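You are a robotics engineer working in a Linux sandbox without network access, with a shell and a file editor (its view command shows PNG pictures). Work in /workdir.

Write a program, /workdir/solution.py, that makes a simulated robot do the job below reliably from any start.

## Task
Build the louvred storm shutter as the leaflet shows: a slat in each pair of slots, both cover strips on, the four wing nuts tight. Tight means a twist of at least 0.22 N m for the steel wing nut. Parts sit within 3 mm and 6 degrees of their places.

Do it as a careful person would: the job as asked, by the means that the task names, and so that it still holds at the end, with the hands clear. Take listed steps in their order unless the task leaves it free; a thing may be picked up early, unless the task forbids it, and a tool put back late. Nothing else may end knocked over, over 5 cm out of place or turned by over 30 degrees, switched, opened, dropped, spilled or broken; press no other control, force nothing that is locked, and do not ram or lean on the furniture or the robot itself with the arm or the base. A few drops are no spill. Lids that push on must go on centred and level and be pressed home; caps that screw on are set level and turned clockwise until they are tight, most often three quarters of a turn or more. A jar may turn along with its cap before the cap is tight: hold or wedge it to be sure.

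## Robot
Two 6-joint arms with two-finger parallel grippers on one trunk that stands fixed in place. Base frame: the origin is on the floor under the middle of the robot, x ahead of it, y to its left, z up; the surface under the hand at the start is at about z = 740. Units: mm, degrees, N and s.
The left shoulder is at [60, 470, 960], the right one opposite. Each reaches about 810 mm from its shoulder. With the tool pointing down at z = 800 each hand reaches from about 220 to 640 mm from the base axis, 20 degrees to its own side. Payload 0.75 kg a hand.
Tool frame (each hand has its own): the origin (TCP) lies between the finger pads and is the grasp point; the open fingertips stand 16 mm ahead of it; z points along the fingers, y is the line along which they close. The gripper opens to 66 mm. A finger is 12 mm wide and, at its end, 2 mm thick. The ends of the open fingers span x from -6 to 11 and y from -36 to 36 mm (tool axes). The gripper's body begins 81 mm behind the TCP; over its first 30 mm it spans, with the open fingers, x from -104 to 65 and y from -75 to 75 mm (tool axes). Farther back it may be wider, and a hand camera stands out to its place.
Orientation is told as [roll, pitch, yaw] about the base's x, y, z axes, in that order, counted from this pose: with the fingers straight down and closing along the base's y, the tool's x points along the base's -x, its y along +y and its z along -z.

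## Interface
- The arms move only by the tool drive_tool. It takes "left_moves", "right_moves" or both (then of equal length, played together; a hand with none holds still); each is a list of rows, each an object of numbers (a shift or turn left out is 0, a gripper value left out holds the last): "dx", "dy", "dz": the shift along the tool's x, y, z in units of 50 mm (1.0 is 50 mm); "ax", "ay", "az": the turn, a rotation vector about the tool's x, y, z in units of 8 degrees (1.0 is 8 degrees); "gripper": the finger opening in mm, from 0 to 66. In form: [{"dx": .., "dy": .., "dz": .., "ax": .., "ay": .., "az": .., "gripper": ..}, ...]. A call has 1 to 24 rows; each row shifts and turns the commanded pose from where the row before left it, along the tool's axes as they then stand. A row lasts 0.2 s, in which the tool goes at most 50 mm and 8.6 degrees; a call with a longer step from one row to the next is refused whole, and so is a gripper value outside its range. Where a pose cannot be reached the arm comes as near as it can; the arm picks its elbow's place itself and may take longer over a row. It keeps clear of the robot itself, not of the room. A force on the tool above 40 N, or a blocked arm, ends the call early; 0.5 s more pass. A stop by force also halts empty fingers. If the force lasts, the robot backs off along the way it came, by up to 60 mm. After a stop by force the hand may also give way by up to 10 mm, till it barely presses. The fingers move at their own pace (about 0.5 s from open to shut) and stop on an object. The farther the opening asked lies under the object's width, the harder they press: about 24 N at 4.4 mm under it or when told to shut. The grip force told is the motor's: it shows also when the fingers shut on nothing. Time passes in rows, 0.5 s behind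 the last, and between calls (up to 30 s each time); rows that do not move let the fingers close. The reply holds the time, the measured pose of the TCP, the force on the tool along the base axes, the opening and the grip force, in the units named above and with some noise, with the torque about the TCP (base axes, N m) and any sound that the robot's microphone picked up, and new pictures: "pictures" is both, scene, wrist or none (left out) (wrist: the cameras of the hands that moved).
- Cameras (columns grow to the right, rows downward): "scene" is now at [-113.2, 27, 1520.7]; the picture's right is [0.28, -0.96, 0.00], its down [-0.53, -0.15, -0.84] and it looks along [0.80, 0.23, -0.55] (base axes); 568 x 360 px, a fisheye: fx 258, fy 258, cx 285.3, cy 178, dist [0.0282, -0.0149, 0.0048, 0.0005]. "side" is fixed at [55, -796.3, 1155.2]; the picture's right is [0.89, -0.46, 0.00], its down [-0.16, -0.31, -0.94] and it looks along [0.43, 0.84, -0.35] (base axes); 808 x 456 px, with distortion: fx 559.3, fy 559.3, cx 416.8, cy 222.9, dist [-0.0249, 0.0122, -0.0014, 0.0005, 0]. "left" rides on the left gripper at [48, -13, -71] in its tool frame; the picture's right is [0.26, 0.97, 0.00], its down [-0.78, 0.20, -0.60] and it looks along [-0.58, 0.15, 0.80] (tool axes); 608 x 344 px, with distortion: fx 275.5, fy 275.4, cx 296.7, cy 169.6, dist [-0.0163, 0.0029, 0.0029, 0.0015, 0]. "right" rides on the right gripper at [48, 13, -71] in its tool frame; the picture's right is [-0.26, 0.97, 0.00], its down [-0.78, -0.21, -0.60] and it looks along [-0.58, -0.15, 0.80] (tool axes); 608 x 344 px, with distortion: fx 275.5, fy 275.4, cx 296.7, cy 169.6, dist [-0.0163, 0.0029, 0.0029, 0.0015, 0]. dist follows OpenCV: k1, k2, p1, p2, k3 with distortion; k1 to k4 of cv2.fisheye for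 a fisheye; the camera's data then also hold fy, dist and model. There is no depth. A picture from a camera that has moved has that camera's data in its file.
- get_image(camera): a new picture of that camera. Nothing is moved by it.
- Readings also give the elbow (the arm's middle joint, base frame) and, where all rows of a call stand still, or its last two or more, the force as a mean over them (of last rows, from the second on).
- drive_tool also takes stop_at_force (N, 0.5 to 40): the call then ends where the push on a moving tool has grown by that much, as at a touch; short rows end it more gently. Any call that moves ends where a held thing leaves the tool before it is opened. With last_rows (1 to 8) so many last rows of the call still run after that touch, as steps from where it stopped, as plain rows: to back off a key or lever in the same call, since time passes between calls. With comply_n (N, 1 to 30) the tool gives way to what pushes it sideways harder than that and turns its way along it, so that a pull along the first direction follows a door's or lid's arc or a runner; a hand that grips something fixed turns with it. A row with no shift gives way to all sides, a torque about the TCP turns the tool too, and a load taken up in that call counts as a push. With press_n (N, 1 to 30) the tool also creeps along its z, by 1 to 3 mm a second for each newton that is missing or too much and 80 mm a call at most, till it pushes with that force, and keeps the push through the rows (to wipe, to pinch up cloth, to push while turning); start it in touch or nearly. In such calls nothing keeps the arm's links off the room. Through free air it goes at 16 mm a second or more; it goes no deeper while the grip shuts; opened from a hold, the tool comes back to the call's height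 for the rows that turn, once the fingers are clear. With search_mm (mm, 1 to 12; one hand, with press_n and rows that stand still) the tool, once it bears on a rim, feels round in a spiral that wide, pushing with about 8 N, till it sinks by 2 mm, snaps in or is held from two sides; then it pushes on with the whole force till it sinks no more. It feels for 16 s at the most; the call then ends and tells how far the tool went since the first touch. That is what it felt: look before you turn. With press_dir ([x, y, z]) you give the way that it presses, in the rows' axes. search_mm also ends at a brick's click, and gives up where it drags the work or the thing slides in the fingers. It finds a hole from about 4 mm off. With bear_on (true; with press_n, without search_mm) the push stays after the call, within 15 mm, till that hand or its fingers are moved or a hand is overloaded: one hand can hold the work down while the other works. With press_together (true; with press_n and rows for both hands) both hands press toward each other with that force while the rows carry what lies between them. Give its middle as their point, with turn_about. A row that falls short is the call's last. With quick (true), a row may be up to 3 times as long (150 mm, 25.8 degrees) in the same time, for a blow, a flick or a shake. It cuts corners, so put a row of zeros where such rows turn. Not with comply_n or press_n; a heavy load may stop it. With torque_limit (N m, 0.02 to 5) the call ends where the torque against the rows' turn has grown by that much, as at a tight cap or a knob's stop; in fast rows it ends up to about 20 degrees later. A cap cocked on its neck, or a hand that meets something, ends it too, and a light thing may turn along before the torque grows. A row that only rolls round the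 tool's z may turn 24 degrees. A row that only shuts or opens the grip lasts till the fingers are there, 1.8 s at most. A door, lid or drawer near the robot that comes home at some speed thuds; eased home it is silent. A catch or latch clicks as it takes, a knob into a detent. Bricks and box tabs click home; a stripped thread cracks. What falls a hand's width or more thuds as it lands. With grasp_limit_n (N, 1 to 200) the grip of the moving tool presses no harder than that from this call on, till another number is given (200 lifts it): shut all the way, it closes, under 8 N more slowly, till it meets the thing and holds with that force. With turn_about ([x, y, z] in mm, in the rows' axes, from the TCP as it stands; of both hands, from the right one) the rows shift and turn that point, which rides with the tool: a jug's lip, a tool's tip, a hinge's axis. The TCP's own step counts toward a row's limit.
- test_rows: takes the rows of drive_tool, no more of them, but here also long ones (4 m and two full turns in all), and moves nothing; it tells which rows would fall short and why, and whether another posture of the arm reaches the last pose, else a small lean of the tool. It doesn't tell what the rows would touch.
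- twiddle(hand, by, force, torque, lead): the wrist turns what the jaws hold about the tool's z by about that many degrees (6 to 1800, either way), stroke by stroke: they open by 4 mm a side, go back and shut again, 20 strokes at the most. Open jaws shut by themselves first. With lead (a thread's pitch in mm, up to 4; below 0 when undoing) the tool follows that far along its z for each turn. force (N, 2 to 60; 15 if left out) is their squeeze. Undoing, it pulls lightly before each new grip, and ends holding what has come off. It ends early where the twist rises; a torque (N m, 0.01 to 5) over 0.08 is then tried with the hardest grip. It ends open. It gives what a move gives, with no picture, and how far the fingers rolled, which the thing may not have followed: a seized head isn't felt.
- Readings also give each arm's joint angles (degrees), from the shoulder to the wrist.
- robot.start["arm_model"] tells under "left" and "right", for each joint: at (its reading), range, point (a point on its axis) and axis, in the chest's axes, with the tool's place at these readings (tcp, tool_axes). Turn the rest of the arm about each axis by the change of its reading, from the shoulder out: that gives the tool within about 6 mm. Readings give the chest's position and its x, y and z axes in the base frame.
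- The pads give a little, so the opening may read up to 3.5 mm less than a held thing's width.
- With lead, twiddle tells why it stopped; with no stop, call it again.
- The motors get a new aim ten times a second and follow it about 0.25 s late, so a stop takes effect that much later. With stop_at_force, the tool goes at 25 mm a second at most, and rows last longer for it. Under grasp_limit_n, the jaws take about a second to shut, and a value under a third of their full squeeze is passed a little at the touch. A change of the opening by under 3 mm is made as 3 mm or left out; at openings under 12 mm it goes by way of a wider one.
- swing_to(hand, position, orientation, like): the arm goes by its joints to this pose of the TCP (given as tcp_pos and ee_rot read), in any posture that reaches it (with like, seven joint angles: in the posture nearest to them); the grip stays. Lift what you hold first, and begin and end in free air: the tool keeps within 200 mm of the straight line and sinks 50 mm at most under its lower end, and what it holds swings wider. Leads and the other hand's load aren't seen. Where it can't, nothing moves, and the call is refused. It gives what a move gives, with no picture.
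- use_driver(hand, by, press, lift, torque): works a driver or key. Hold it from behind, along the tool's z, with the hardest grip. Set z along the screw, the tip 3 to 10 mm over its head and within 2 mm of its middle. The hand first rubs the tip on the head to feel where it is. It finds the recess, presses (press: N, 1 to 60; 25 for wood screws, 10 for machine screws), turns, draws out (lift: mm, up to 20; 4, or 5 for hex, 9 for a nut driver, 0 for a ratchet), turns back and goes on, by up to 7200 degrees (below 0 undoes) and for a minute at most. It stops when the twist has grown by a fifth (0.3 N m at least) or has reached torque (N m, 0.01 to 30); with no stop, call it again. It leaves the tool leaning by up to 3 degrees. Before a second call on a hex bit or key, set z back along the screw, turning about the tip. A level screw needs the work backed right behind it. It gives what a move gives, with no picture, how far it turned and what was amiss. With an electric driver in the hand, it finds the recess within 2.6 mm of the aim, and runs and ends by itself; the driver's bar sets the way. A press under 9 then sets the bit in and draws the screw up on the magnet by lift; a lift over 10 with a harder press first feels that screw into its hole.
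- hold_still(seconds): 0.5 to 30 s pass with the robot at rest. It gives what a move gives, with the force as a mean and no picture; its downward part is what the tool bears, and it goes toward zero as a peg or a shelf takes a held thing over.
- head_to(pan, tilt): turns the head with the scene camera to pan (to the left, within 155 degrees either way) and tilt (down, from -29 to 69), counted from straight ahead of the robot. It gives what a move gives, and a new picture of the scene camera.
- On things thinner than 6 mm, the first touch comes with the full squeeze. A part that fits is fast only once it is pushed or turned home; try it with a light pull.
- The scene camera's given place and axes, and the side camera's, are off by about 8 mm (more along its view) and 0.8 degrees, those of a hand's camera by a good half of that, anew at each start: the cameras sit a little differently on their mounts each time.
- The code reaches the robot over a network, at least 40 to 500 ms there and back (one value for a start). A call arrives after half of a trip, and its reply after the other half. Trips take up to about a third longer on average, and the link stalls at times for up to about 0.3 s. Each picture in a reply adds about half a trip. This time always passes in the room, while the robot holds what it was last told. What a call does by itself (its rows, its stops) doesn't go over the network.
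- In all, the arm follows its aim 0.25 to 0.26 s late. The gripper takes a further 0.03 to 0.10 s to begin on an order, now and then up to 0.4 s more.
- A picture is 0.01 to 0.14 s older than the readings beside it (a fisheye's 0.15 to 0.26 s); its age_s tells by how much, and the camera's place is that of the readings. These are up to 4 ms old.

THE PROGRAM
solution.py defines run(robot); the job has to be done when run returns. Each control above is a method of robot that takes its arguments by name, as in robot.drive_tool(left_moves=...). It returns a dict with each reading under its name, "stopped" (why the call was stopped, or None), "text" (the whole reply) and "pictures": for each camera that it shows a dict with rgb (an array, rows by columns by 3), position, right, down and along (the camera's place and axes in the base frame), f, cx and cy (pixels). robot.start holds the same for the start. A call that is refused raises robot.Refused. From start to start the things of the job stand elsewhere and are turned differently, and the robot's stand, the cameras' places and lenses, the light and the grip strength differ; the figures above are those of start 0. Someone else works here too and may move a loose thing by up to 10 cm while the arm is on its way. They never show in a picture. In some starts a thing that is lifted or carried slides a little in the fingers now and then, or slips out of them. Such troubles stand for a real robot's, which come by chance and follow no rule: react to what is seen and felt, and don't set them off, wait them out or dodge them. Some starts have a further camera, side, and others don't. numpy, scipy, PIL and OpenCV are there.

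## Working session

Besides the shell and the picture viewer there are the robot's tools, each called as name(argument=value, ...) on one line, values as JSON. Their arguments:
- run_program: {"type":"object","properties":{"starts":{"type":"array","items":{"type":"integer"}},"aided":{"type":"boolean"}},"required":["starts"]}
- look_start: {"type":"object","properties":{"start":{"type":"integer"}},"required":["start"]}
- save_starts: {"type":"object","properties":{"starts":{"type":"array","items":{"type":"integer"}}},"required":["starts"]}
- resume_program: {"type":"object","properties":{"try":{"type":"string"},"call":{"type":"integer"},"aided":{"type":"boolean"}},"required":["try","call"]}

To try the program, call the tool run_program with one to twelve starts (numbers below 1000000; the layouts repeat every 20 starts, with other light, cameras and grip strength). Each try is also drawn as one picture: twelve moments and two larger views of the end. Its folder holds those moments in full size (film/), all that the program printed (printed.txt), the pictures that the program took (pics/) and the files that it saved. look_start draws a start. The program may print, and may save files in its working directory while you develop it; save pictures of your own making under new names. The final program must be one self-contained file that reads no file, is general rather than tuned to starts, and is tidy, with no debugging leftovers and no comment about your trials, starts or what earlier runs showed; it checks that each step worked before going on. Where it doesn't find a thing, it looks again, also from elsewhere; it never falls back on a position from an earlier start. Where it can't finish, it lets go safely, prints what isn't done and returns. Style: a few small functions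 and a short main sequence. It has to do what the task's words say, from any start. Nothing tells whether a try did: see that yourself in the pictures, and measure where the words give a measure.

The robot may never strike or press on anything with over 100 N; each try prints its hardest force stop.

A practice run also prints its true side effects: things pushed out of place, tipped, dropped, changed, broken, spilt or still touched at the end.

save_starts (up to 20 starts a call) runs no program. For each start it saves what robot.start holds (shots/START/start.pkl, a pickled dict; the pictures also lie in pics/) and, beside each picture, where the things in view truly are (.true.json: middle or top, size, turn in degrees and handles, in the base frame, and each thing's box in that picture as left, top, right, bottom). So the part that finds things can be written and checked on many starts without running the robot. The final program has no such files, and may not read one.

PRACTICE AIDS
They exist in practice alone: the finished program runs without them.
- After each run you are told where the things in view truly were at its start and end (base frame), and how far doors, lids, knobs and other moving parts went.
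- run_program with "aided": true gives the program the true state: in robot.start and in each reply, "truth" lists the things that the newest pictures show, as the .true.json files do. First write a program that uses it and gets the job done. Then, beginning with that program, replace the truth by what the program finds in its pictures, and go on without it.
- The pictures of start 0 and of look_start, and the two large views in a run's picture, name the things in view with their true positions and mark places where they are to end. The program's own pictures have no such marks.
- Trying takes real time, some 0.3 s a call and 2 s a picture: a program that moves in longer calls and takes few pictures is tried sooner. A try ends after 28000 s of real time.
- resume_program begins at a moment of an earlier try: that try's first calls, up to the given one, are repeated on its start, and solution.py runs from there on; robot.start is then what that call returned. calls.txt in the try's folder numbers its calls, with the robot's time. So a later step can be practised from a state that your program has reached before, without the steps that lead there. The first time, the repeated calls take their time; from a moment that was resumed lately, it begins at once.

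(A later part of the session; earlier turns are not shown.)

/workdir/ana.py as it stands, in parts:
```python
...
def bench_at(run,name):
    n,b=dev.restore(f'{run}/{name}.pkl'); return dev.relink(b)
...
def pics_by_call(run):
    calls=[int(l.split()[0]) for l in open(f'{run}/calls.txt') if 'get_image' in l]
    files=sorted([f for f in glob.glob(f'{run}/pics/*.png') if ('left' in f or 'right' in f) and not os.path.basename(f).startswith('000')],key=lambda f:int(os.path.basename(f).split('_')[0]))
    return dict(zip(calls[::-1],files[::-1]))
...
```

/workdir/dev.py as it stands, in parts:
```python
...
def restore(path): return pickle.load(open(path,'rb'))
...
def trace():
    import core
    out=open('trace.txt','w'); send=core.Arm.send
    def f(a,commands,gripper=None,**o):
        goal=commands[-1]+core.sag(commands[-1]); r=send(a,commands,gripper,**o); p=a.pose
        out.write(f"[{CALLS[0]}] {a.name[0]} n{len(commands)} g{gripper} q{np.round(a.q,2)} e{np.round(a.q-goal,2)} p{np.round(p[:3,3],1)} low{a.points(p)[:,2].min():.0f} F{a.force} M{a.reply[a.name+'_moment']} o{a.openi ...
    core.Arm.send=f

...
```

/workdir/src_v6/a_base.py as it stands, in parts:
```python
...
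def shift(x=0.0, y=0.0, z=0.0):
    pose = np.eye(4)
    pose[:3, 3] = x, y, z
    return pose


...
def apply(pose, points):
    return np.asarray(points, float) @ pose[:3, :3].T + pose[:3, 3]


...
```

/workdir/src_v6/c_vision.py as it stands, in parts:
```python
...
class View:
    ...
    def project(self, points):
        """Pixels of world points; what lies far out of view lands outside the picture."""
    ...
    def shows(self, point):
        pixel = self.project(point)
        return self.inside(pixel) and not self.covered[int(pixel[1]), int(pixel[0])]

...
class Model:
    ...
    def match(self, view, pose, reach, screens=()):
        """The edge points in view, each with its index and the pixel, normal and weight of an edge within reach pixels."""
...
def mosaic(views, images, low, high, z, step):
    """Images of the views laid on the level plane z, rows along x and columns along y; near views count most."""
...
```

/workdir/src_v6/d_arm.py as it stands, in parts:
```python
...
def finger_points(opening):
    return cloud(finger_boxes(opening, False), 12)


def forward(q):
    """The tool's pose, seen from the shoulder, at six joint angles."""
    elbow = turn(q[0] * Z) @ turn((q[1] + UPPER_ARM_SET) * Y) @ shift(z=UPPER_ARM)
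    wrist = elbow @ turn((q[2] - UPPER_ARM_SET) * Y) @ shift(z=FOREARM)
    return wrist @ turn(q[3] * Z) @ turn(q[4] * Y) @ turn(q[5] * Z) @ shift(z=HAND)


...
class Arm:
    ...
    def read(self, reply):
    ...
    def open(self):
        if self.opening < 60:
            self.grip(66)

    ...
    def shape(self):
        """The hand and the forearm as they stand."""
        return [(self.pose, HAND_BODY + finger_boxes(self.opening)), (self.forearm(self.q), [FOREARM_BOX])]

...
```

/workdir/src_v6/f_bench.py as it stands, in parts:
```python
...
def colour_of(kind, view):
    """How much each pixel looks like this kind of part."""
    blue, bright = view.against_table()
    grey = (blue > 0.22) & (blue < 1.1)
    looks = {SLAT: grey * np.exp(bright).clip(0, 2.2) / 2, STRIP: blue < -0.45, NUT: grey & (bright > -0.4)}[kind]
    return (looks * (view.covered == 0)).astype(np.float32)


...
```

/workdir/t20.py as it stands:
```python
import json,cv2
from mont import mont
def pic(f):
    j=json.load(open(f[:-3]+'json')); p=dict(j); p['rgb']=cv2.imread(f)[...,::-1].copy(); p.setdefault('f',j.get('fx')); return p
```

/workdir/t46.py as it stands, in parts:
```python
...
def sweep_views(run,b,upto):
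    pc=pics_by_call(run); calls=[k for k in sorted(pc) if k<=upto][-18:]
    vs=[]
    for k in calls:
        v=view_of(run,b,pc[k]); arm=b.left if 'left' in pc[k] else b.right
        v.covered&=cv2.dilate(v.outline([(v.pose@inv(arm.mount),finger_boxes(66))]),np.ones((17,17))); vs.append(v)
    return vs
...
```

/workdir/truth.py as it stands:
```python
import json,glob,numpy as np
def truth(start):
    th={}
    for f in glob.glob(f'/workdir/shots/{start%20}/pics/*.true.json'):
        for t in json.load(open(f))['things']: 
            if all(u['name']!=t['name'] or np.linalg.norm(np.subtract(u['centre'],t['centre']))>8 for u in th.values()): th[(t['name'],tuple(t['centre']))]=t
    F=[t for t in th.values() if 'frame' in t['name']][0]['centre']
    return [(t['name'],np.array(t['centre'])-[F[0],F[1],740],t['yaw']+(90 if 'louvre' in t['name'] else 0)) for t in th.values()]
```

```bash
cd /workdir; cat tr.py; python tr.py 039_start13 856 872 q | cut -c1-260; grep -E "^ *(868|869|870) " runs/039_start13/calls.txt | cut -c1-600
```

```text
import re,sys
run,a,b=sys.argv[1],int(sys.argv[2]),int(sys.argv[3]); out=[]
for l in open(f'runs/{run}/trace.txt'):
    n=int(l[1:l.index(']')])
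    if a<=n<=b: out.append((n,0,re.sub(r' +',' ',l.strip() if len(sys.argv)>4 else re.sub(r' q\[.*?\] e\[.*?\]','',l.strip()))))
for l in open(f'runs/{run}/log.txt'):
    m=re.match(r'\[(\d+)\]',l)
    if m and a<=int(m[1])<=b: out.append((int(m[1]),1,'   '+re.sub(r' +',' ',l.strip())[:170]))
for o in sorted(out,key=lambda o:o[:2]): print(o[2])
[856] r n1 gNone q[61.22 41.88 83.94 10.78 62.14 54.23] e[ 0.44 -1.03 0.13 -0.26 -0.29 -0.06] p[-186.2 1.4 33.9] low8 F[-0.4 0.3 0.2] M[-0.06, -0.01, -0.01] o2.5
[857] r n3 gNone q[61.22 42.72 83.95 11.06 61.08 53.86] e[ 0.31 -1.01 0.46 -0.07 -0.26 -0.18] p[-186.1 2.4 26.7] low0 F[-1.2 -2.3 0. ] M[0.02, -0.04, 0.04] o2.5
   [857] laid [ 0.09 -1.75 0.45 -0.5 0.25 0.27] [-1.2 -2.3 0. ]
[858] r n2 g12.5 q[61.21 42.84 83.92 11.09 61.13 53.82] e[ 0.3 -0.89 0.42 -0.04 -0.2 -0.22] p[-186.3 2.1 25.9] low10 F[-0.4 -1.7 0.9] M[0.04, 0.02, 0.02] o12.5
[859] r n5 gNone q[61.18 37.52 83.5 10.31 66.4 55. ] e[ 0. 0.54 0.45 0.1 -0.23 -0.58] p[-185.9 1.9 72.8] low57 F[ 0.6 0.2 -1.6] M[0.04, -0.02, -0.01] o12.5
[860] r n3 gNone q[61.15 33.33 81.7 9.95 72.22 55.98] e[ 0.03 0.55 0.53 0.34 -0.14 -0.72] p[-186.6 1.6 116.9] low101 F[ 0.4 0.5 -1.2] M[0.05, -0.02, 0.03] o12.5
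[861] r n17 gNone q[-19.28 -24.95 104.67 -0.15 94.98 0.5 ] e[ 1.05 0.44 -0.71 0.02 -0.18 0.73] p[-151. -496. 372.2] low355 F[ 2.7 -0.5 1.9] M[0.01, -0.04, -0.06] o12.5
[862] l n21 gNone q[-75.34 43.3 62.69 14.93 72.17 -84.52] e[-0.26 -1.59 1.2 -0.25 -0.05 0.32] p[-198.3 0.7 121.3] low104 F[-1. 3.8 -1.2] M[0.02, 0.03, 0.0] o65.5
[863] l n3 gNone q[-74.85 46.19 64.86 15.61 66.83 -86.2 ] e[-0.5 -1.35 0.12 0.08 -0.21 0.06] p[-193. 0.5 83.6] low66 F[-0.2 -0.2 -0.5] M[0.07, 0.05, -0.01] o65.5
   [865] last look wing nut [ 1.22 -0.34 -0. 0. 0. -0.8 ] 68 0.75 0.86 grip [ 16.18 0. 4.01 21.94 -0. 178.66] 1.88
[866] l n2 g13.5 q[-74.77 46.48 64.78 15.54 66.92 -86.15] e[-0.42 -1.06 0.04 0.01 -0.13 0.11] p[-192.6 1.3 81.2] low64 F[-0.7 1.4 0.9] M[-0.05, 0.03, -0.05] o13.5
[867] l n4 gNone q[-74.79 49. 66.37 16.26 62.46 -87.11] e[-0.08 -1.27 -0.1 0.19 -0.11 -0.26] p[-192.4 1.1 50. ] low32 F[ 0.6 -0.3 0.7] M[0.08, 0.02, -0.04] o13.5
[868] l n1 gNone q[-74.78 49. 66.44 15.84 62.68 -86.83] e[ 0.01 -1.41 1.01 -0.04 -0.54 -0.54] p[-193.8 2.1 49.3] low32 F[-1. 2.8 0.7] M[-0.06, -0.02, 0.04] o13.5
   [869] SHORT left : [132.0, 210.1, 1104.0]
   [869] FAILED fit_nut (108, 120) the left arm is stopped: it cannot go on
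   [869] checkpoint presurvey1 869
[870] l n6 gNone q[-74.7 44.52 63.45 15.24 70.5 -84.87] e[-0.08 1.82 0.71 0.45 -0.3 -1.08] p[-192.1 3. 106.2] low88 F[ 0.3 -0.7 -0.3] M[-0.01, -0.02, 0.01] o13.5
[871] l n10 gNone q[-63.42 6.25 100.76 0.45 99.53 -6.67] e[-0.95 1.87 -0.7 0.25 -0.66 -1.34] p[-252.3 258.1 243.9] low229 F[ 2.2 -1.5 -1. ] M[-0.01, -0.03, 0.01] o13.5
[872] l n2 g66 q[-63.45 6.16 100.92 0.39 99.85 -6.5 ] e[-0.98 1.78 -0.55 0.19 -0.35 -1.17] p[-253.4 259.5 244.2] low229 F[ 0.2 -2.5 -0.1] M[-0.02, 0.0, 0.0] o65.5
868 1833.7 s drive_tool
869 1836.0 s drive_tool
870 1837.9 s drive_tool
```

```bash
cd /workdir; ls runs/039_start29 | head -30; sed -n 1,40p runs/039_start29/log.txt | cut -c1-200; cat runs/039_start29/printed.txt | head -40
```

```text
calls.txt
film
film.png
log.txt
pics
presurvey0.pkl
presurvey1.pkl
presurvey2.pkl
presurvey3.pkl
presurvey4.pkl
presurvey5.pkl
presurvey6.pkl
presurvey7.pkl
printed.txt
sk0170_1.jpg
sk0170_1.pkl
sk0170_2.jpg
sk0170_2.pkl
sk0177_3.jpg
sk0177_3.pkl
sk0177_4.jpg
sk0177_4.pkl
sk0187_5.jpg
sk0187_5.pkl
sk0187_6.jpg
sk0187_6.pkl
sk0197_7.jpg
sk0197_7.pkl
sk0197_8.jpg
sk0197_8.pkl
[3] leaflet [219.48 -65.77  -3.46] 1.59
[52] calib left 12 1.71 4.43
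[52] calib left 16 1.86 4.3
[52] calib left 16 1.78 4.31
[52] [ 0.28 -0.01  0.49 -0.16  3.23 -1.11] [11.15 21.84 -0.57  0.07 -0.3   0.12] [ 6.69  1.29  1.29 -0.12  0.2   0.04]
[102] calib right 11 1.6 2.0
[102] calib right 16 1.54 2.28
[102] calib right 16 1.43 2.31
[102] [ 0.5  -0.56  0.13 -0.87 -0.31  1.51] [ 5.15 21.49  0.36 -0.07  0.53  0.22] [ 3.71 -2.18 11.38  0.37 -0.12 -0.08]
[102] checkpoint presurvey0 102
[170]   rival cover strip [-108.6  -249.16   -0.  ] 177.12 up [-0.  0.  1.] 244 0.02 0.57 False True
[170]   rival cover strip [-110.89 -240.74   32.64] 177.29 up [-0.    0.99  0.1 ] 138 0.25 0.33 True True
[170] inspect cover strip [-106.91 -239.51   26.97] False None
[177]   rival cover strip [  13.68 -255.63   -0.  ] -2.8 up [-0.  0.  1.] 517 0.98 1.0 False False
[177]   rival cover strip [  18.06 -251.95   17.97] -2.76 up [0.03 0.65 0.76] 249 0.13 0.49 True False
[177] inspect cover strip [   3.65 -258.39   28.53] False None
[187]   rival cover strip [ 107.17 -320.76   -0.  ] 0.34 up [0. 0. 1.] 414 0.07 0.67 False False
[187]   rival cover strip [ 100.7  -336.57    8.62] -179.79 up [-0.    0.89  0.45] 232 0.2 0.48 True False
[187] inspect cover strip [ 107.79 -328.26   20.24] False None
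[197]   rival cover strip [   5.89 -289.22    0.  ] 11.26 up [-0.  0.  1.] 94 0.16 0.16 False False
[197]   rival cover strip [  -0.72 -293.44   27.61] 7.3 up [0.17 0.98 0.13] 158 0.2 0.3 True False
[197] inspect cover strip [   2.63 -283.96   24.12] False None
[204]   rival cover strip [ -52.64 -274.16   -0.  ] -18.48 up [0. 0. 1.] 55 0.12 0.12 False False
[204]   rival cover strip [ -56.07 -265.3    -4.43] 161.26 up [-0.03  0.37  0.93] 67 0.12 0.13 True False
[204] inspect cover strip [ -58.73 -275.66    1.59] False None
[204] found [8, 1, 4] []
[204] checkpoint survey0 204
[209] last look slat [-0.85  0.07  0.    0.    0.   -0.03] 97 0.2 1.0 grip [ 0.    0.    7.87  0.   10.    0.  ] 1.17
[212] down [ 0.37  0.06  0.48 -0.01  0.04 -0.15] [0.3 0.4 1. ]
[213] grip slat left [ 0.37  0.06  0.48 -0.01  0.04 -0.15] 5.9 33.3 [-0.1  0.3  1.9]
[226] hold slat left True [-1.62 -0.25  0.34 -0.27 -0.25 -0.18] 187 0.6 0.88 other 187 0.6 187 0.6
[228] frame False [-0.34 -0.06  0.02  0.01  0.01 -0.02] 656 0.9 0.96
[232] mouth True [-0.01 -0.01  2.68  0.3   0.22  0.15]
[233] carry [ 1.05  0.95  6.35  0.34  0.33 -0.06] [ 3.5 -3.9  1.7]
[234] carry [ 1.57 -0.07 11.6   0.11  1.29  0.07] [-2.8  2.7  7.7]
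[235] carry [ 2.06  1.9   0.44 -0.14  0.14  0.02] [-2.8  4.   1. ]
[235] FAILED fit_slat 126 the slat does not enter its slots
[245] hold slat left True [-0.16 -0.02 -0.13  0.48 -1.3   0.04] 170 0.55 0.81 other 170 0.55 171 0.57
[246] frame False [-0.09 -0.   -0.16  0.01  0.01 -0.04] 957 0.93 0.95
[253] mouth True [-0.61 -0.34 -0.84  0.12 -0.16  0.25]
A try has failed: the slat does not enter its slots.
A try has failed: the slat does not enter its slots.
A try has failed: the cover strip has slipped out of the fingers.
A try has failed: no cover strip is within reach.
A try has failed: no cover strip is within reach.
A try has failed: no cover strip is within reach.
A try has failed: no cover strip is within reach.
A try has failed: no cover strip is within reach.
A try has failed: no cover strip is within reach.
A try has failed: no cover strip is within reach.
A try has failed: no cover strip is within reach.
Stopped, because a cover strip cannot be fitted. Not done: the cover strip at -108, the wing nut at (108, 120), the wing nut at (108, -120), the wing nut at (-108, 120), the wing nut at (-108, -120)
```

```bash
cd /workdir; grep -A6 "SHORT" runs/039_start13/log.txt | cut -c1-300 | head -24; grep -l SHORT runs/*/log.txt; for f in $(grep -l SHORT runs/*/log.txt); do grep -A3 SHORT $f | grep -E "as far as|row" | cut -c1-250 | sed "s|^|$f |" | head -3; done
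```

```text
[869] SHORT left : [132.0, 210.1, 1104.0]
left hand out of reach, approached as far as the arm can: row 7 (row 7: the arm would meet the robot's body; short by 3.0 mm and 0.0 degrees)
right_tcp_pos: [285.9, -550.3, 11
[869] FAILED fit_nut (108, 120) the left arm is stopped: it cannot go on
[869] checkpoint presurvey1 869
[933] found [0, 0, 4] []
[933] checkpoint survey1 933
--
[948] SHORT left : [132.0, 210.0, 1105.0]
left hand out of reach, approached as far as the arm can: row 4 (row 4: the arm would meet the robot's body; short by 3.0 mm and 0.0 degrees)
right_tcp_pos: [287.2, -553.0, 11
[948] FAILED fit_nut (108, 120) the left arm is stopped: it cannot go on
[948] checkpoint presurvey2 948
[1011] found [0, 0, 4] []
[1011] checkpoint survey2 1011
--
[1103] SHORT left : [131.1, 210.9, 1105.9]
left hand out of reach, approached as far as the arm can: row 8 (row 8: the arm would meet the robot's body; short by 3.0 mm and 0.0 degrees)
right_tcp_pos: [287.3, -550.8, 11
[1103] FAILED fit_nut (108, 120) the left arm is stopped: it cannot go on
[1103] checkpoint step10 1103
[1110] last look wing nut [ 0.91  0.19 -0.   -0.   -0.    0.31] 67 0.97 0.99 grip [-17.   0.   3.   0.  -0. 180.] 0.39
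[1113] down [-1.24 -2.01 -3.11  0.21 -0.01 -0.23] [-0.4 -0.2  1. ]
--
runs/020_start0/log.txt
runs/023_start18/log.txt
runs/024_start2/log.txt
runs/024_start6/log.txt
runs/025_start2/log.txt
runs/034_start20/log.txt
runs/034_start22/log.txt
runs/034_start26/log.txt
runs/034_start33/log.txt
runs/034_start34/log.txt
runs/034_start35/log.txt
runs/034_start36/log.txt
runs/034_start37/log.txt
runs/034_start38/log.txt
runs/035_start40/log.txt
runs/035_start46/log.txt
runs/035_start52/log.txt
runs/035_start59/log.txt
runs/039_start13/log.txt
runs/039_start15/log.txt
runs/039_start16/log.txt
runs/039_start19/log.txt
runs/039_start28/log.txt
runs/020_start0/log.txt [396] FAILED slat4 the left arm is stopped: stopped in row 5 (left hand): the held thing left the tool; the commanded pose is now the measured one
runs/023_start18/log.txt [419] FAILED tight0 the right arm is stopped: stopped in row 4 (right hand): the held thing left the tool; the commanded pose is now the measured one
runs/024_start2/log.txt [1156] FAILED fit_nut (108, 120) the left arm is stopped: stopped in row 2 (left hand): the force on the tool passed its limit at 41 N (the readings are from after the stop); the commanded pose is now the measured one
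runs/024_start2/log.txt left hand out of reach, approached as far as the arm can: row 1 (row 1: the arm is stretched; short by 0.0 mm and 4.0 degrees)
runs/024_start2/log.txt [2117] FAILED fit_nut (108, 120) the left arm is stopped: stopped in row 1 (left hand): the held thing left the tool; the commanded pose is now the measured one
runs/024_start6/log.txt [1013] FAILED fit_nut (108, 120) the left arm is stopped: stopped in row 1 (left hand): the force on the tool passed its limit at 40 N (the readings are from after the stop); the commanded pose is now the measured one
runs/024_start6/log.txt [1692] FAILED fit_nut (108, 120) the left arm is stopped: stopped in row 1 (left hand): the force on the tool passed its limit at 40 N (the readings are from after the stop); the commanded pose is now the measured one
runs/024_start6/log.txt [1897] FAILED fit_nut (108, 120) the left arm is stopped: stopped in row 6 (left hand): the force on the tool passed its limit at 40 N (the readings are from after the stop); the commanded pose is now the measured one
runs/025_start2/log.txt [425] FAILED fit_nut (108, 120) the left arm is stopped: stopped in row 18 (left hand): the held thing left the tool; the commanded pose is now the measured one
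runs/025_start2/log.txt [427] STOP drive_tool stopped in row 7 (left hand): the held thing left the tool; the commanded pose is now the measured one
runs/025_start2/log.txt [427] FAILED fit_nut (108, 120) the left arm is stopped: stopped in row 7 (left hand): the held thing left the tool; the commanded pose is now the measured one
runs/034_start20/log.txt [1284] FAILED fit_nut (108, 120) the left arm is stopped: stopped in row 20 (left hand): the arm was blocked; the commanded pose is now the measured one
runs/034_start20/log.txt [3098] FAILED fit_nut (-108, -120) the right arm is stopped: stopped in row 10 (right hand): the arm was blocked; the commanded pose is now the measured one
runs/034_start20/log.txt [3207] FAILED fit_nut (-108, -120) the right arm is stopped: stopped in row 11 (right hand): the arm was blocked; the commanded pose is now the measured one
runs/034_start22/log.txt [1681] FAILED fit_nut (108, -120) the right arm is stopped: stopped in row 1 (right hand): the force on the tool passed its limit at 41 N (the readings are from after the stop); the commanded pose is now the measured one
runs/034_start22/log.txt [2213] FAILED fit_nut (108, -120) the right arm is stopped: stopped in row 1 (right hand): the force on the tool passed its limit at 42 N (the readings are from after the stop); the commanded pose is now the measured one
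runs/034_start26/log.txt [1330] FAILED fit_nut (108, -120) the right arm is stopped: stopped in row 12 (right hand): the arm was blocked; the commanded pose is now the measured one
runs/034_start33/log.txt [1201] FAILED fit_nut (108, -120) the right arm is stopped: stopped in row 14 (right hand): the arm was blocked; the commanded pose is now the measured one
runs/034_start33/log.txt left hand out of reach, approached as far as the arm can: row 1 (row 1: the arm would meet the robot's body; short by 5.0 mm and 1.0 degrees)
runs/034_start34/log.txt [1094] FAILED fit_nut (108, 120) the left arm is stopped: stopped in row 1 (left hand): the force on the tool passed its limit at 40 N (the readings are from after the stop); the commanded pose is now the measured one
runs/034_start34/log.txt [1214] FAILED fit_nut (108, 120) the left arm is stopped: stopped in row 1 (left hand): the force on the tool passed its limit at 40 N (the readings are from after the stop); the commanded pose is now the measured one
runs/034_start35/log.txt [1138] FAILED fit_nut (108, 120) the left arm is stopped: stopped in row 16 (left hand): the arm was blocked; the commanded pose is now the measured one
runs/034_start35/log.txt left hand out of reach, approached as far as the arm can: row 1 (row 1: the arm can't take that pose from this posture; short by 0.0 mm and 4.0 degrees)
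runs/034_start35/log.txt [1754] FAILED fit_nut (-108, -120) the right arm is stopped: stopped in row 8 (right hand): the arm was blocked; the commanded pose is now the measured one
runs/034_start36/log.txt [1348] FAILED fit_nut (108, -120) the right arm is stopped: stopped in row 11 (right hand): the arm was blocked; the commanded pose is now the measured one
runs/034_start36/log.txt right hand out of reach, approached as far as the arm can: row 1 (row 1: the arm can't take that pose from this posture; short by 0.0 mm and 3.0 degrees)
runs/034_start36/log.txt [1444] FAILED fit_nut (108, -120) the right arm is stopped: stopped in row 11 (right hand): the arm was blocked; the commanded pose is now the measured one
runs/034_start37/log.txt [1379] FAILED fit_nut (-108, 120) the left arm is stopped: stopped in row 12 (left hand): the force on the tool passed its limit at 40 N (the readings are from after the stop); the commanded pose is now the measured one
runs/034_start38/log.txt [962] FAILED fit_nut (108, 120) the left arm is stopped: stopped in row 22 (left hand): the arm was blocked; the commanded pose is now the measured one
runs/035_start40/log.txt [1795] FAILED fit_nut (108, -120) the right arm is stopped: stopped in row 1 (right hand): the force on the tool passed its limit at 40 N (the readings are from after the stop); the commanded pose is now the measured one
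runs/035_start40/log.txt [1852] FAILED fit_nut (108, -120) the right arm is stopped: stopped in row 1 (right hand): the force on the tool passed its limit at 41 N (the readings are from after the stop); the commanded pose is now the measured one
runs/035_start40/log.txt [2507] FAILED fit_nut (-108, -120) the right arm is stopped: stopped in row 7 (right hand): the arm was blocked; the commanded pose is now the measured one
runs/035_start46/log.txt [1380] FAILED fit_nut (108, -120) the right arm is stopped: stopped in row 12 (right hand): the arm was blocked; the commanded pose is now the measured one
runs/035_start46/log.txt [1581] FAILED fit_nut (-108, 120) the left arm is stopped: stopped in row 5 (left hand): the force on the tool passed its limit at 42 N (the readings are from after the stop); the commanded pose is now the measured one
runs/035_start52/log.txt [1580] FAILED fit_nut (108, -120) the right arm is stopped: stopped in row 7 (right hand): the arm was blocked; the commanded pose is now the measured one
runs/035_start59/log.txt [2017] FAILED fit_nut (108, -120) the right arm is stopped: stopped in row 1 (right hand): the force on the tool passed its limit at 41 N (the readings are from after the stop); the commanded pose is now the measured one
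runs/039_start13/log.txt left hand out of reach, approached as far as the arm can: row 7 (row 7: the arm would meet the robot's body; short by 3.0 mm and 0.0 degrees)
runs/039_start13/log.txt left hand out of reach, approached as far as the arm can: row 4 (row 4: the arm would meet the robot's body; short by 3.0 mm and 0.0 degrees)
runs/039_start13/log.txt left hand out of reach, approached as far as the arm can: row 8 (row 8: the arm would meet the robot's body; short by 3.0 mm and 0.0 degrees)
runs/039_start15/log.txt [1099] FAILED fit_nut (108, 120) the left arm is stopped: stopped in row 22 (left hand): the arm was blocked; the commanded pose is now the measured one
runs/039_start16/log.txt left hand out of reach, approached as far as the arm can: row 7 (row 7: the arm would meet the robot's body; short by 4.0 mm and 0.0 degrees)
runs/039_start16/log.txt left hand out of reach, approached as far as the arm can: row 5 (row 5: the arm would meet the robot's body; short by 4.0 mm and 0.0 degrees)
runs/039_start19/log.txt [1842] FAILED fit_nut (108, -120) the right arm is stopped: stopped in row 1 (right hand): the force on the tool passed its limit at 40 N (the readings are from after the stop); the commanded pose is now the measured one
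runs/039_start28/log.txt left hand out of reach, approached as far as the arm can: row 4 (row 4: the arm would meet the robot's body; short by 3.0 mm and 0.0 degrees)
runs/039_start28/log.txt left hand out of reach, approached as far as the arm can: row 3 (row 3: the arm would meet the robot's body; short by 3.0 mm and 0.0 degrees)
runs/039_start28/log.txt left hand out of reach, approached as far as the arm can: row 4 (row 4: the arm would meet the robot's body; short by 4.0 mm and 0.0 degrees)
```

View /workdir/runs/039_start13/film.png

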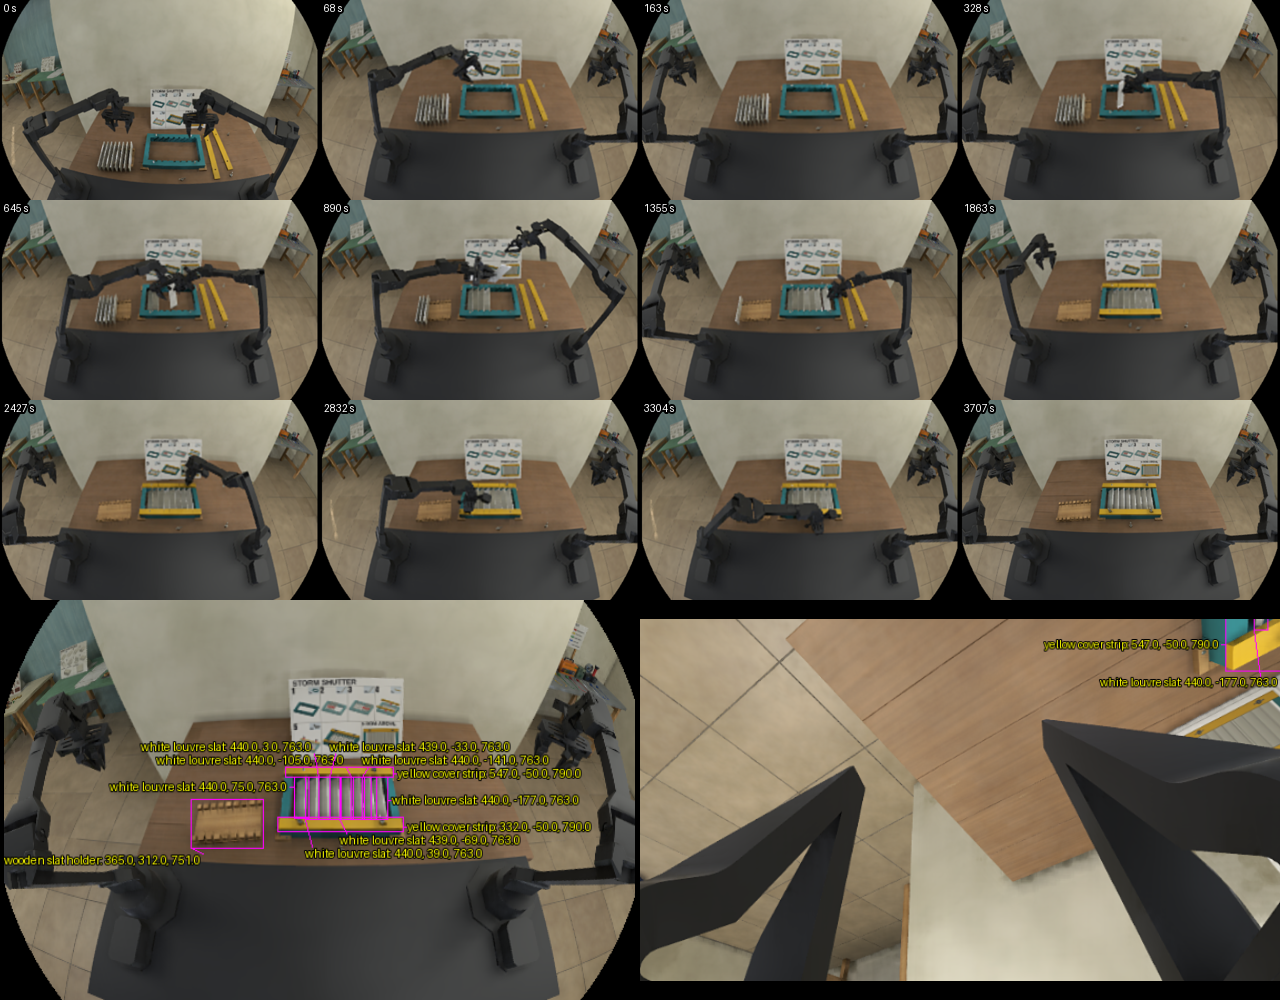

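```bash
cd /workdir; export OMP_NUM_THREADS=1 OPENBLAS_NUM_THREADS=1; cat > t65.py <<'E'
from ana import *
import glob
rows=[]
for run in sorted(glob.glob('runs/03[5-9]_*')):
    if not os.path.exists(run+'/trace.txt'): continue
    log=open(run+'/log.txt').read()
    bad={int(m[1]) for m in re.finditer(r'\[(\d+)\] SHORT[^\n]*\n[^\n]*robot\'s body',log)}
    prev={}
    for l in open(run+'/trace.txt'):
        m=re.match(r'\[(\d+)\] (.) .*? q\[(.*?)\] e\[(.*?)\].* o([\d.]+)',l)
        n=int(m[1]); q=np.array(m[3].split(),float); e=np.array(m[4].split(),float)
        cmd=q-e; cmd=cmd-sag(cmd)
        T=forward(cmd); side=1 if m[2]=='l' else -1
        if T[0,3]>330 or T[2,3]>-40: continue
        S=[(np.eye(4),STAND[:1]),(shift(0,-940*side),STAND[:1])]
        gb=gap(apply(T,BODY_POINTS),S); gf=gap(apply(T,finger_points(round(float(m[5])))),S)
        rows.append((min(gb,gf),gb,gf,run[5:],n,m[2],(n+1 in bad),T[:3,3].round(),T[:3,2].round(2),T[:3,0].round(2)))
rows.sort(key=lambda r:r[0])
seen=set()
for r in rows[:400]:
    k=(r[3],r[4]//12)
    if k in seen and not r[6]: continue
    seen.add(k); print(*[round(x) for x in r[:3]],*r[3:])
print('bad')
for r in rows:
    if r[6]: print(*[round(x) for x in r[:3]],*r[3:])
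E
python t65.py | cut -c1-150 | (head -45; echo; tail -16)
```

```text
0 0 8 039_start13 1023 l False [ 193. -519. -190.] [ 0.25 -0.   -0.97] [-0.96 -0.09 -0.25]
0 0 10 039_start13 1566 l False [ 186. -551. -192.] [ 0.03 -0.11 -0.99] [-0.28  0.95 -0.12]
0 0 23 039_start13 1588 l False [ 198. -519. -184.] [ 0.11 -0.   -0.99] [-0.99 -0.1  -0.11]
0 67 0 039_start16 1061 l False [ 147. -531. -126.] [-0.32 -0.   -0.95] [-0.94  0.16  0.32]
0 47 0 039_start16 1068 l False [ 142. -537. -144.] [-0.31 -0.02 -0.95] [-0.94  0.17  0.3 ]
0 0 40 039_start28 1498 l False [ 211. -502. -195.] [ 0.02  0.01 -1.  ] [-0.13  0.99  0.  ]
0 0 32 039_start31 871 l False [ 238. -529. -185.] [ 0.5  -0.19 -0.85] [-0.78  0.33 -0.53]
0 0 32 039_start31 877 l False [ 239. -533. -177.] [ 0.5  -0.2  -0.84] [-0.78  0.32 -0.54]
0 0 27 039_start66 928 l False [ 235. -528. -164.] [ 0.56 -0.21 -0.8 ] [-0.77  0.25 -0.59]
0 0 15 039_start28 1053 l False [ 189. -522. -168.] [ 0.26  0.   -0.96] [-0.96  0.01 -0.26]
0 0 14 039_start28 1129 l False [ 188. -523. -168.] [ 0.26 -0.   -0.96] [-0.96  0.01 -0.26]
0 0 13 039_start28 895 l False [ 187. -522. -168.] [ 0.26 -0.   -0.97] [-0.97  0.01 -0.26]
2 2 15 039_start28 974 l False [ 189. -524. -167.] [ 0.26 -0.   -0.96] [-0.96  0.   -0.26]
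2 2 40 039_start28 1503 l False [ 211. -502. -190.] [ 0.02  0.   -1.  ] [-0.13  0.99 -0.  ]
3 3 17 039_start13 867 l False [ 193. -518. -166.] [ 0.25  0.01 -0.97] [-0.96 -0.09 -0.25]
3 3 18 039_start13 1826 l False [ 194. -520. -166.] [ 0.25  0.   -0.97] [-0.96 -0.09 -0.25]
3 3 15 039_start13 1018 l False [ 190. -518. -166.] [ 0.25  0.   -0.97] [-0.96 -0.08 -0.25]
3 3 16 039_start13 1672 l False [ 192. -521. -166.] [ 0.25  0.   -0.97] [-0.96 -0.09 -0.25]
3 3 19 039_start13 940 l False [ 196. -516. -166.] [ 0.25  0.   -0.97] [-0.96 -0.1  -0.25]
3 3 16 039_start13 1097 l False [ 192. -517. -166.] [ 0.25  0.   -0.97] [-0.96 -0.09 -0.25]
3 3 15 039_start13 1601 l True [ 191. -522. -166.] [ 0.25  0.   -0.97] [-0.96 -0.1  -0.25]
4 4 36 039_start66 1630 r False [ 248.  333. -190.] [ 0.39 -0.51 -0.76] [-0.41  0.65 -0.64]
5 47 5 039_start13 1553 l False [ 188. -549. -133.] [ 0.04 -0.11 -0.99] [-0.34  0.93 -0.12]
5 5 18 039_start13 1102 l True [ 193. -521. -163.] [ 0.25 -0.01 -0.97] [-0.96 -0.09 -0.25]
6 6 38 039_start66 1632 r False [ 249.  334. -184.] [ 0.39 -0.51 -0.77] [-0.4   0.66 -0.64]
6 6 16 039_start13 1749 l False [ 192. -526. -162.] [ 0.26 -0.01 -0.97] [-0.96 -0.11 -0.25]
6 6 17 039_start13 868 l True [ 192. -521. -162.] [ 0.25  0.   -0.97] [-0.96 -0.08 -0.25]
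7 7 26 039_start16 1601 r False [ 200.  178. -200.] [-0.09 -0.09 -0.99] [-0.73 -0.67  0.13]
8 18 8 039_start16 908 r False [ 174.  426. -194.] [ 0.    0.02 -1.  ] [ 1.   -0.02  0.  ]
8 8 41 038_start25 474 l False [ 215. -466. -194.] [-0.04 -0.03 -1.  ] [ 0.45  0.89 -0.05]
9 9 18 039_start28 884 r False [ 188.  424. -199.] [ 0.05 -0.01 -1.  ] [1.   0.04 0.05]
9 18 9 039_start16 917 l False [ 168. -531. -167.] [ 0.03 -0.04 -1.  ] [-1.    0.06 -0.03]
11 11 14 039_start28 1151 r False [ 185.  429. -197.] [ 0.05 -0.01 -1.  ] [1.   0.06 0.05]
11 11 15 039_start28 1152 r False [ 185.  429. -197.] [ 0.05 -0.01 -1.  ] [1.   0.06 0.05]
12 12 23 039_start28 1135 l True [ 194. -527. -156.] [ 0.26 -0.03 -0.96] [-0.96 -0.   -0.26]
13 17 13 039_start16 990 l False [ 173. -530. -167.] [ 0.03 -0.04 -1.  ] [-1.    0.04 -0.04]
14 14 19 039_start13 1114 r False [ 187.  426. -195.] [ 0.04 -0.   -1.  ] [1.   0.01 0.04]
14 32 14 039_start16 918 l True [ 169. -535. -152.] [ 0.03 -0.06 -1.  ] [-1.    0.06 -0.04]
16 16 22 039_start28 900 l True [ 190. -525. -152.] [ 0.26 -0.02 -0.96] [-0.97 -0.01 -0.26]
17 17 22 039_start13 1116 r False [ 190.  429. -192.] [ 0.05  0.   -1.  ] [1.   0.01 0.05]
17 17 44 039_start13 1426 r False [ 212.   64. -198.] [-0.1   0.03 -0.99] [-0.91  0.4   0.1 ]
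18 18 36 035_start41 1489 r False [ 195.  206. -199.] [-0.34  0.48 -0.81] [-0.54  0.6   0.59]
18 18 24 039_start13 1753 l False [ 194. -526. -150.] [ 0.26 -0.02 -0.96] [-0.96 -0.11 -0.26]
18 18 25 039_start13 947 l True [ 194. -522. -150.] [ 0.26 -0.02 -0.97] [-0.96 -0.09 -0.26]
18 18 22 039_start28 1056 l True [ 188. -530. -149.] [ 0.27 -0.03 -0.96] [-0.96  0.01 -0.27]

41 61 41 035_start58 1417 l False [ 219. -410. -131.] [ 0.03 -0.06 -1.  ] [ 0.   -1.    0.06]
41 41 49 039_start15 967 r False [ 228.  425. -152.] [ 0.04 -0.02 -1.  ] [ 0.07 -1.    0.02]
bad
3 3 15 039_start13 1601 l True [ 191. -522. -166.] [ 0.25  0.   -0.97] [-0.96 -0.1  -0.25]
5 5 18 039_start13 1102 l True [ 193. -521. -163.] [ 0.25 -0.01 -0.97] [-0.96 -0.09 -0.25]
6 6 17 039_start13 868 l True [ 192. -521. -162.] [ 0.25  0.   -0.97] [-0.96 -0.08 -0.25]
12 12 23 039_start28 1135 l True [ 194. -527. -156.] [ 0.26 -0.03 -0.96] [-0.96 -0.   -0.26]
14 32 14 039_start16 918 l True [ 169. -535. -152.] [ 0.03 -0.06 -1.  ] [-1.    0.06 -0.04]
16 16 22 039_start28 900 l True [ 190. -525. -152.] [ 0.26 -0.02 -0.96] [-0.97 -0.01 -0.26]
18 18 25 039_start13 947 l True [ 194. -522. -150.] [ 0.26 -0.02 -0.97] [-0.96 -0.09 -0.26]
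18 18 22 039_start28 1056 l True [ 188. -530. -149.] [ 0.27 -0.03 -0.96] [-0.96  0.01 -0.27]
19 19 26 039_start13 1831 l True [ 196. -525. -149.] [ 0.26 -0.02 -0.97] [-0.96 -0.1  -0.26]
19 19 26 039_start13 1755 l True [ 197. -526. -149.] [ 0.26 -0.02 -0.97] [-0.96 -0.12 -0.26]
20 37 20 039_start16 994 l True [ 174. -538. -145.] [ 0.05 -0.08 -1.  ] [-1.    0.05 -0.05]
20 20 26 039_start13 1678 l True [ 194. -529. -147.] [ 0.26 -0.03 -0.96] [-0.96 -0.09 -0.26]
20 20 26 039_start28 980 l True [ 191. -530. -147.] [ 0.27 -0.04 -0.96] [-0.96 -0.   -0.27]
```

```bash
cd /workdir; cat t62.py t46.py | cut -c1-260; grep -n "found\|checkpoint" runs/039_start28/log.txt | tail -22; ls runs/039_start28/film
```

```text
from t46 import *
c.sketch=lambda *a:None
for a in sys.argv[1:]:
    run,k,ki=a.split(':'); run='runs/'+run; kind=list(COUNTS)[int(ki)]; b=bench_at(run,f'presurvey{k}'); n,_=dev.restore(run+f'/presurvey{k}.pkl')
    pc=pics_by_call(run); calls=[k for k in sorted(pc) if k>n][:18]
    vs=sweep_views(run,b,calls[-1]); b.loose=[]; t=time.time()
    for kk in filter(b.missing,COUNTS):
        for s,p in b.guesses(vs,kk,kk.rests[:1]):
            if s>1.2 and b.missing(kk) and b.could_lie(p): b.loose.append(p)
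    print(a,'missing',[b.missing(k) for k in COUNTS],f'{time.time()-t:.0f}s'); t=time.time()
    G=[g for g in b.guesses(vs,kind,kind.rests) if b.could_lie(g[1],0.35)]
    for i in range(4):
        if not G: break
        s,p=G[0]; r=[g for g in G if norm((g[1].pose-p.pose)[:2,3])<16]; G=[g for g in G if g not in r]
        print('  ',round(s,2),len(r),p.pose[:3,3].round(),round(heading(p.pose[:2,0])),p.pose[2,:3].round(2),b.could_lie(p))
    print(f'   {time.time()-t:.0f}s',flush=True)
from ana import *
from truth import truth
import time
def sweep_views(run,b,upto):
    pc=pics_by_call(run); calls=[k for k in sorted(pc) if k<=upto][-18:]
    vs=[]
    for k in calls:
        v=view_of(run,b,pc[k]); arm=b.left if 'left' in pc[k] else b.right
        v.covered&=cv2.dilate(v.outline([(v.pose@inv(arm.mount),finger_boxes(66))]),np.ones((17,17))); vs.append(v)
    return vs
if __name__=='__main__':
  for st in map(int,sys.argv[1:]):
    run=f'runs/024_start{st}'; n,b=dev.restore(f'{run}/surveyed.pkl'); dev.relink(b)
    vs=sweep_views(run,b,n); b.loose=[p for p in b.loose if p.kind is not NUT]; t=time.time()
    parts=b.detect(vs,NUT); T=[p for n_,p,y in truth(st) if 'nut' in n_]
    print(st,len(T),[round(min(norm(p.pose[:2,3]-x[:2]) for x in T),1) for p in parts],f'{time.time()-t:.0f}s',flush=True)
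205:[1046] found [0, 0, 4] []
206:[1046] checkpoint survey2 1046
212:[1057] checkpoint presurvey3 1057
213:[1122] found [0, 0, 4] []
214:[1122] checkpoint survey3 1122
220:[1136] checkpoint step10 1136
331:[1344] checkpoint step11 1344
339:[1355] checkpoint presurvey4 1355
346:[1428] found [0, 0, 3] [('wing nut', array([  88., -278.,    8.]), array([ 0.29,  0.94, -0.17]))]
347:[1428] checkpoint survey4 1428
436:[1685] checkpoint step12 1685
476:[1822] checkpoint step13 1822
483:[1844] checkpoint presurvey5 1844
524:[1967] found [0, 0, 0] []
525:[1967] checkpoint survey5 1967
527:[1967] checkpoint presurvey6 1967
558:[2094] found [0, 0, 0] []
559:[2094] checkpoint survey6 2094
561:[2094] checkpoint presurvey7 2094
597:[2227] found [0, 0, 0] []
598:[2227] checkpoint survey7 2227
600:[2227] checkpoint step14 2227
00_0s.png
01_75s.png
02_166s.png
03_344s.png
04_667s.png
05_913s.png
06_1393s.png
07_1905s.png
08_2467s.png
09_2889s.png
10_3375s.png
11_3872s.png
```

```bash
cd /workdir; export OMP_NUM_THREADS=1 OPENBLAS_NUM_THREADS=1; cat > t66.py <<'E'
from t46 import *
run='runs/039_start28'; k=5
b=bench_at(run,f'presurvey{k}'); n,_=dev.restore(run+f'/presurvey{k}.pkl')
pc=pics_by_call(run); calls=[k for k in sorted(pc) if k>n][:18]
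vs=sweep_views(run,b,calls[-1]); b.loose=[]
P=np.array([-23,-165,51.]); tiles=[]
for v in vs:
    if v.shows(P):
        u=v.project(P); im=cv2.getRectSubPix(v.lens['rgb'],(110,110),tuple(map(float,u))); cm=cv2.getRectSubPix(np.uint8(colour_of(NUT,v)*255),(110,110),tuple(map(float,u)))
        tiles.append(cv2.resize(np.vstack([im[...,::-1],cv2.cvtColor(cm,cv2.COLOR_GRAY2BGR)]),None,fx=2,fy=2,interpolation=cv2.INTER_CUBIC))
low, high, step = np.array([-200, -300]), (200, 300), 1
m=np.dstack([mosaic(vs,[v.rgb[...,i] for v in vs],low,high,52,step) for i in (2,1,0)])[::-1,::-1]
cm=mosaic(vs,[colour_of(NUT,v) for v in vs],low,high,52,step)[::-1,::-1]
top=np.hstack([m,np.dstack([cm*255]*3)]).astype(np.uint8)
row=np.hstack(tiles[:6]); W=max(top.shape[1],row.shape[1]); pad=lambda a:np.pad(a,((0,0),(0,W-a.shape[1]),(0,0)))
cv2.imwrite('v/a.png',np.vstack([pad(top),pad(row)])); print(len(tiles))
E
python t66.py
```

```text
3
```

View /workdir/v/a.png

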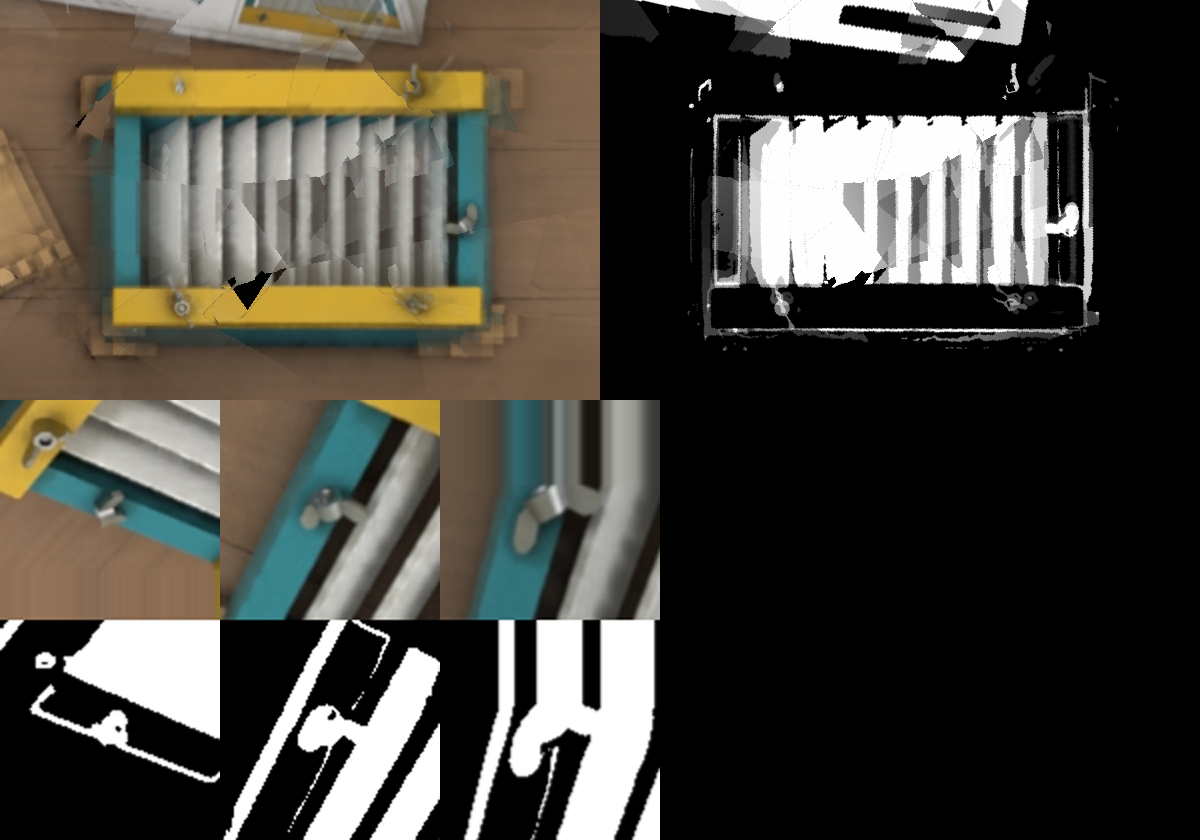

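```bash
cd /workdir; for d in runs/03[3-79]_* runs/02[4-9]_* runs/03[0-2]_*; do [ -f $d/log.txt ] || continue; awk -v d=$d '/\] grip /{g=$0} /DROP|has slipped/{ if ($0 ~ /DROP/ || !seen[$1]) {seen[$1]=1; split(g,a," "); print substr(d,6), a[1], $0}}' $d/log.txt | cut -c1-120; done; ls -d runs/03[3-79]_* | wc -l
```

```text
034_start20 [750] [752] DROP cover strip right [ -22.42 -251.88  117.31]
034_start20 [919] [921] DROP cover strip right [ -36.74 -320.06   85.66]
034_start34 [1350] [1352] DROP wing nut right [ -60.29 -470.99   99.82]
034_start34 [1465] [1468] DROP wing nut right [-22.35 -64.63 187.59]
035_start53 [605] [608] DROP slat left [-88.39 350.66 165.68]
035_start54 [1206] [1209] DROP cover strip left [ 81.07  56.36 123.35]
035_start57 [485] [486] DROP slat left [  4.32 366.42  80.08]
035_start57 [852] [855] DROP cover strip right [  31.69 -267.42  121.18]
039_start15 [802] [804] DROP cover strip right [  42.12 -326.66   59.63]
039_start19 [957] [959] DROP cover strip right [ 149.68 -341.42  113.76]
039_start28 [1352] [1355] DROP wing nut right [  81.63 -275.07  132.96]
039_start28 [1841] [1844] DROP wing nut right [ -92.5  -106.02  130.62]
039_start29 [793] [796] DROP cover strip right [  -5.76 -300.33  147.57]
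039_start47 [740] [741] DROP cover strip right [   6.38 -264.1    41.78]
024_start0 [278] [280] DROP slat left [ 12.77 330.93 144.14]
024_start5 [1032] [1034] DROP wing nut right [ -37.57 -409.47  117.54]
39
```

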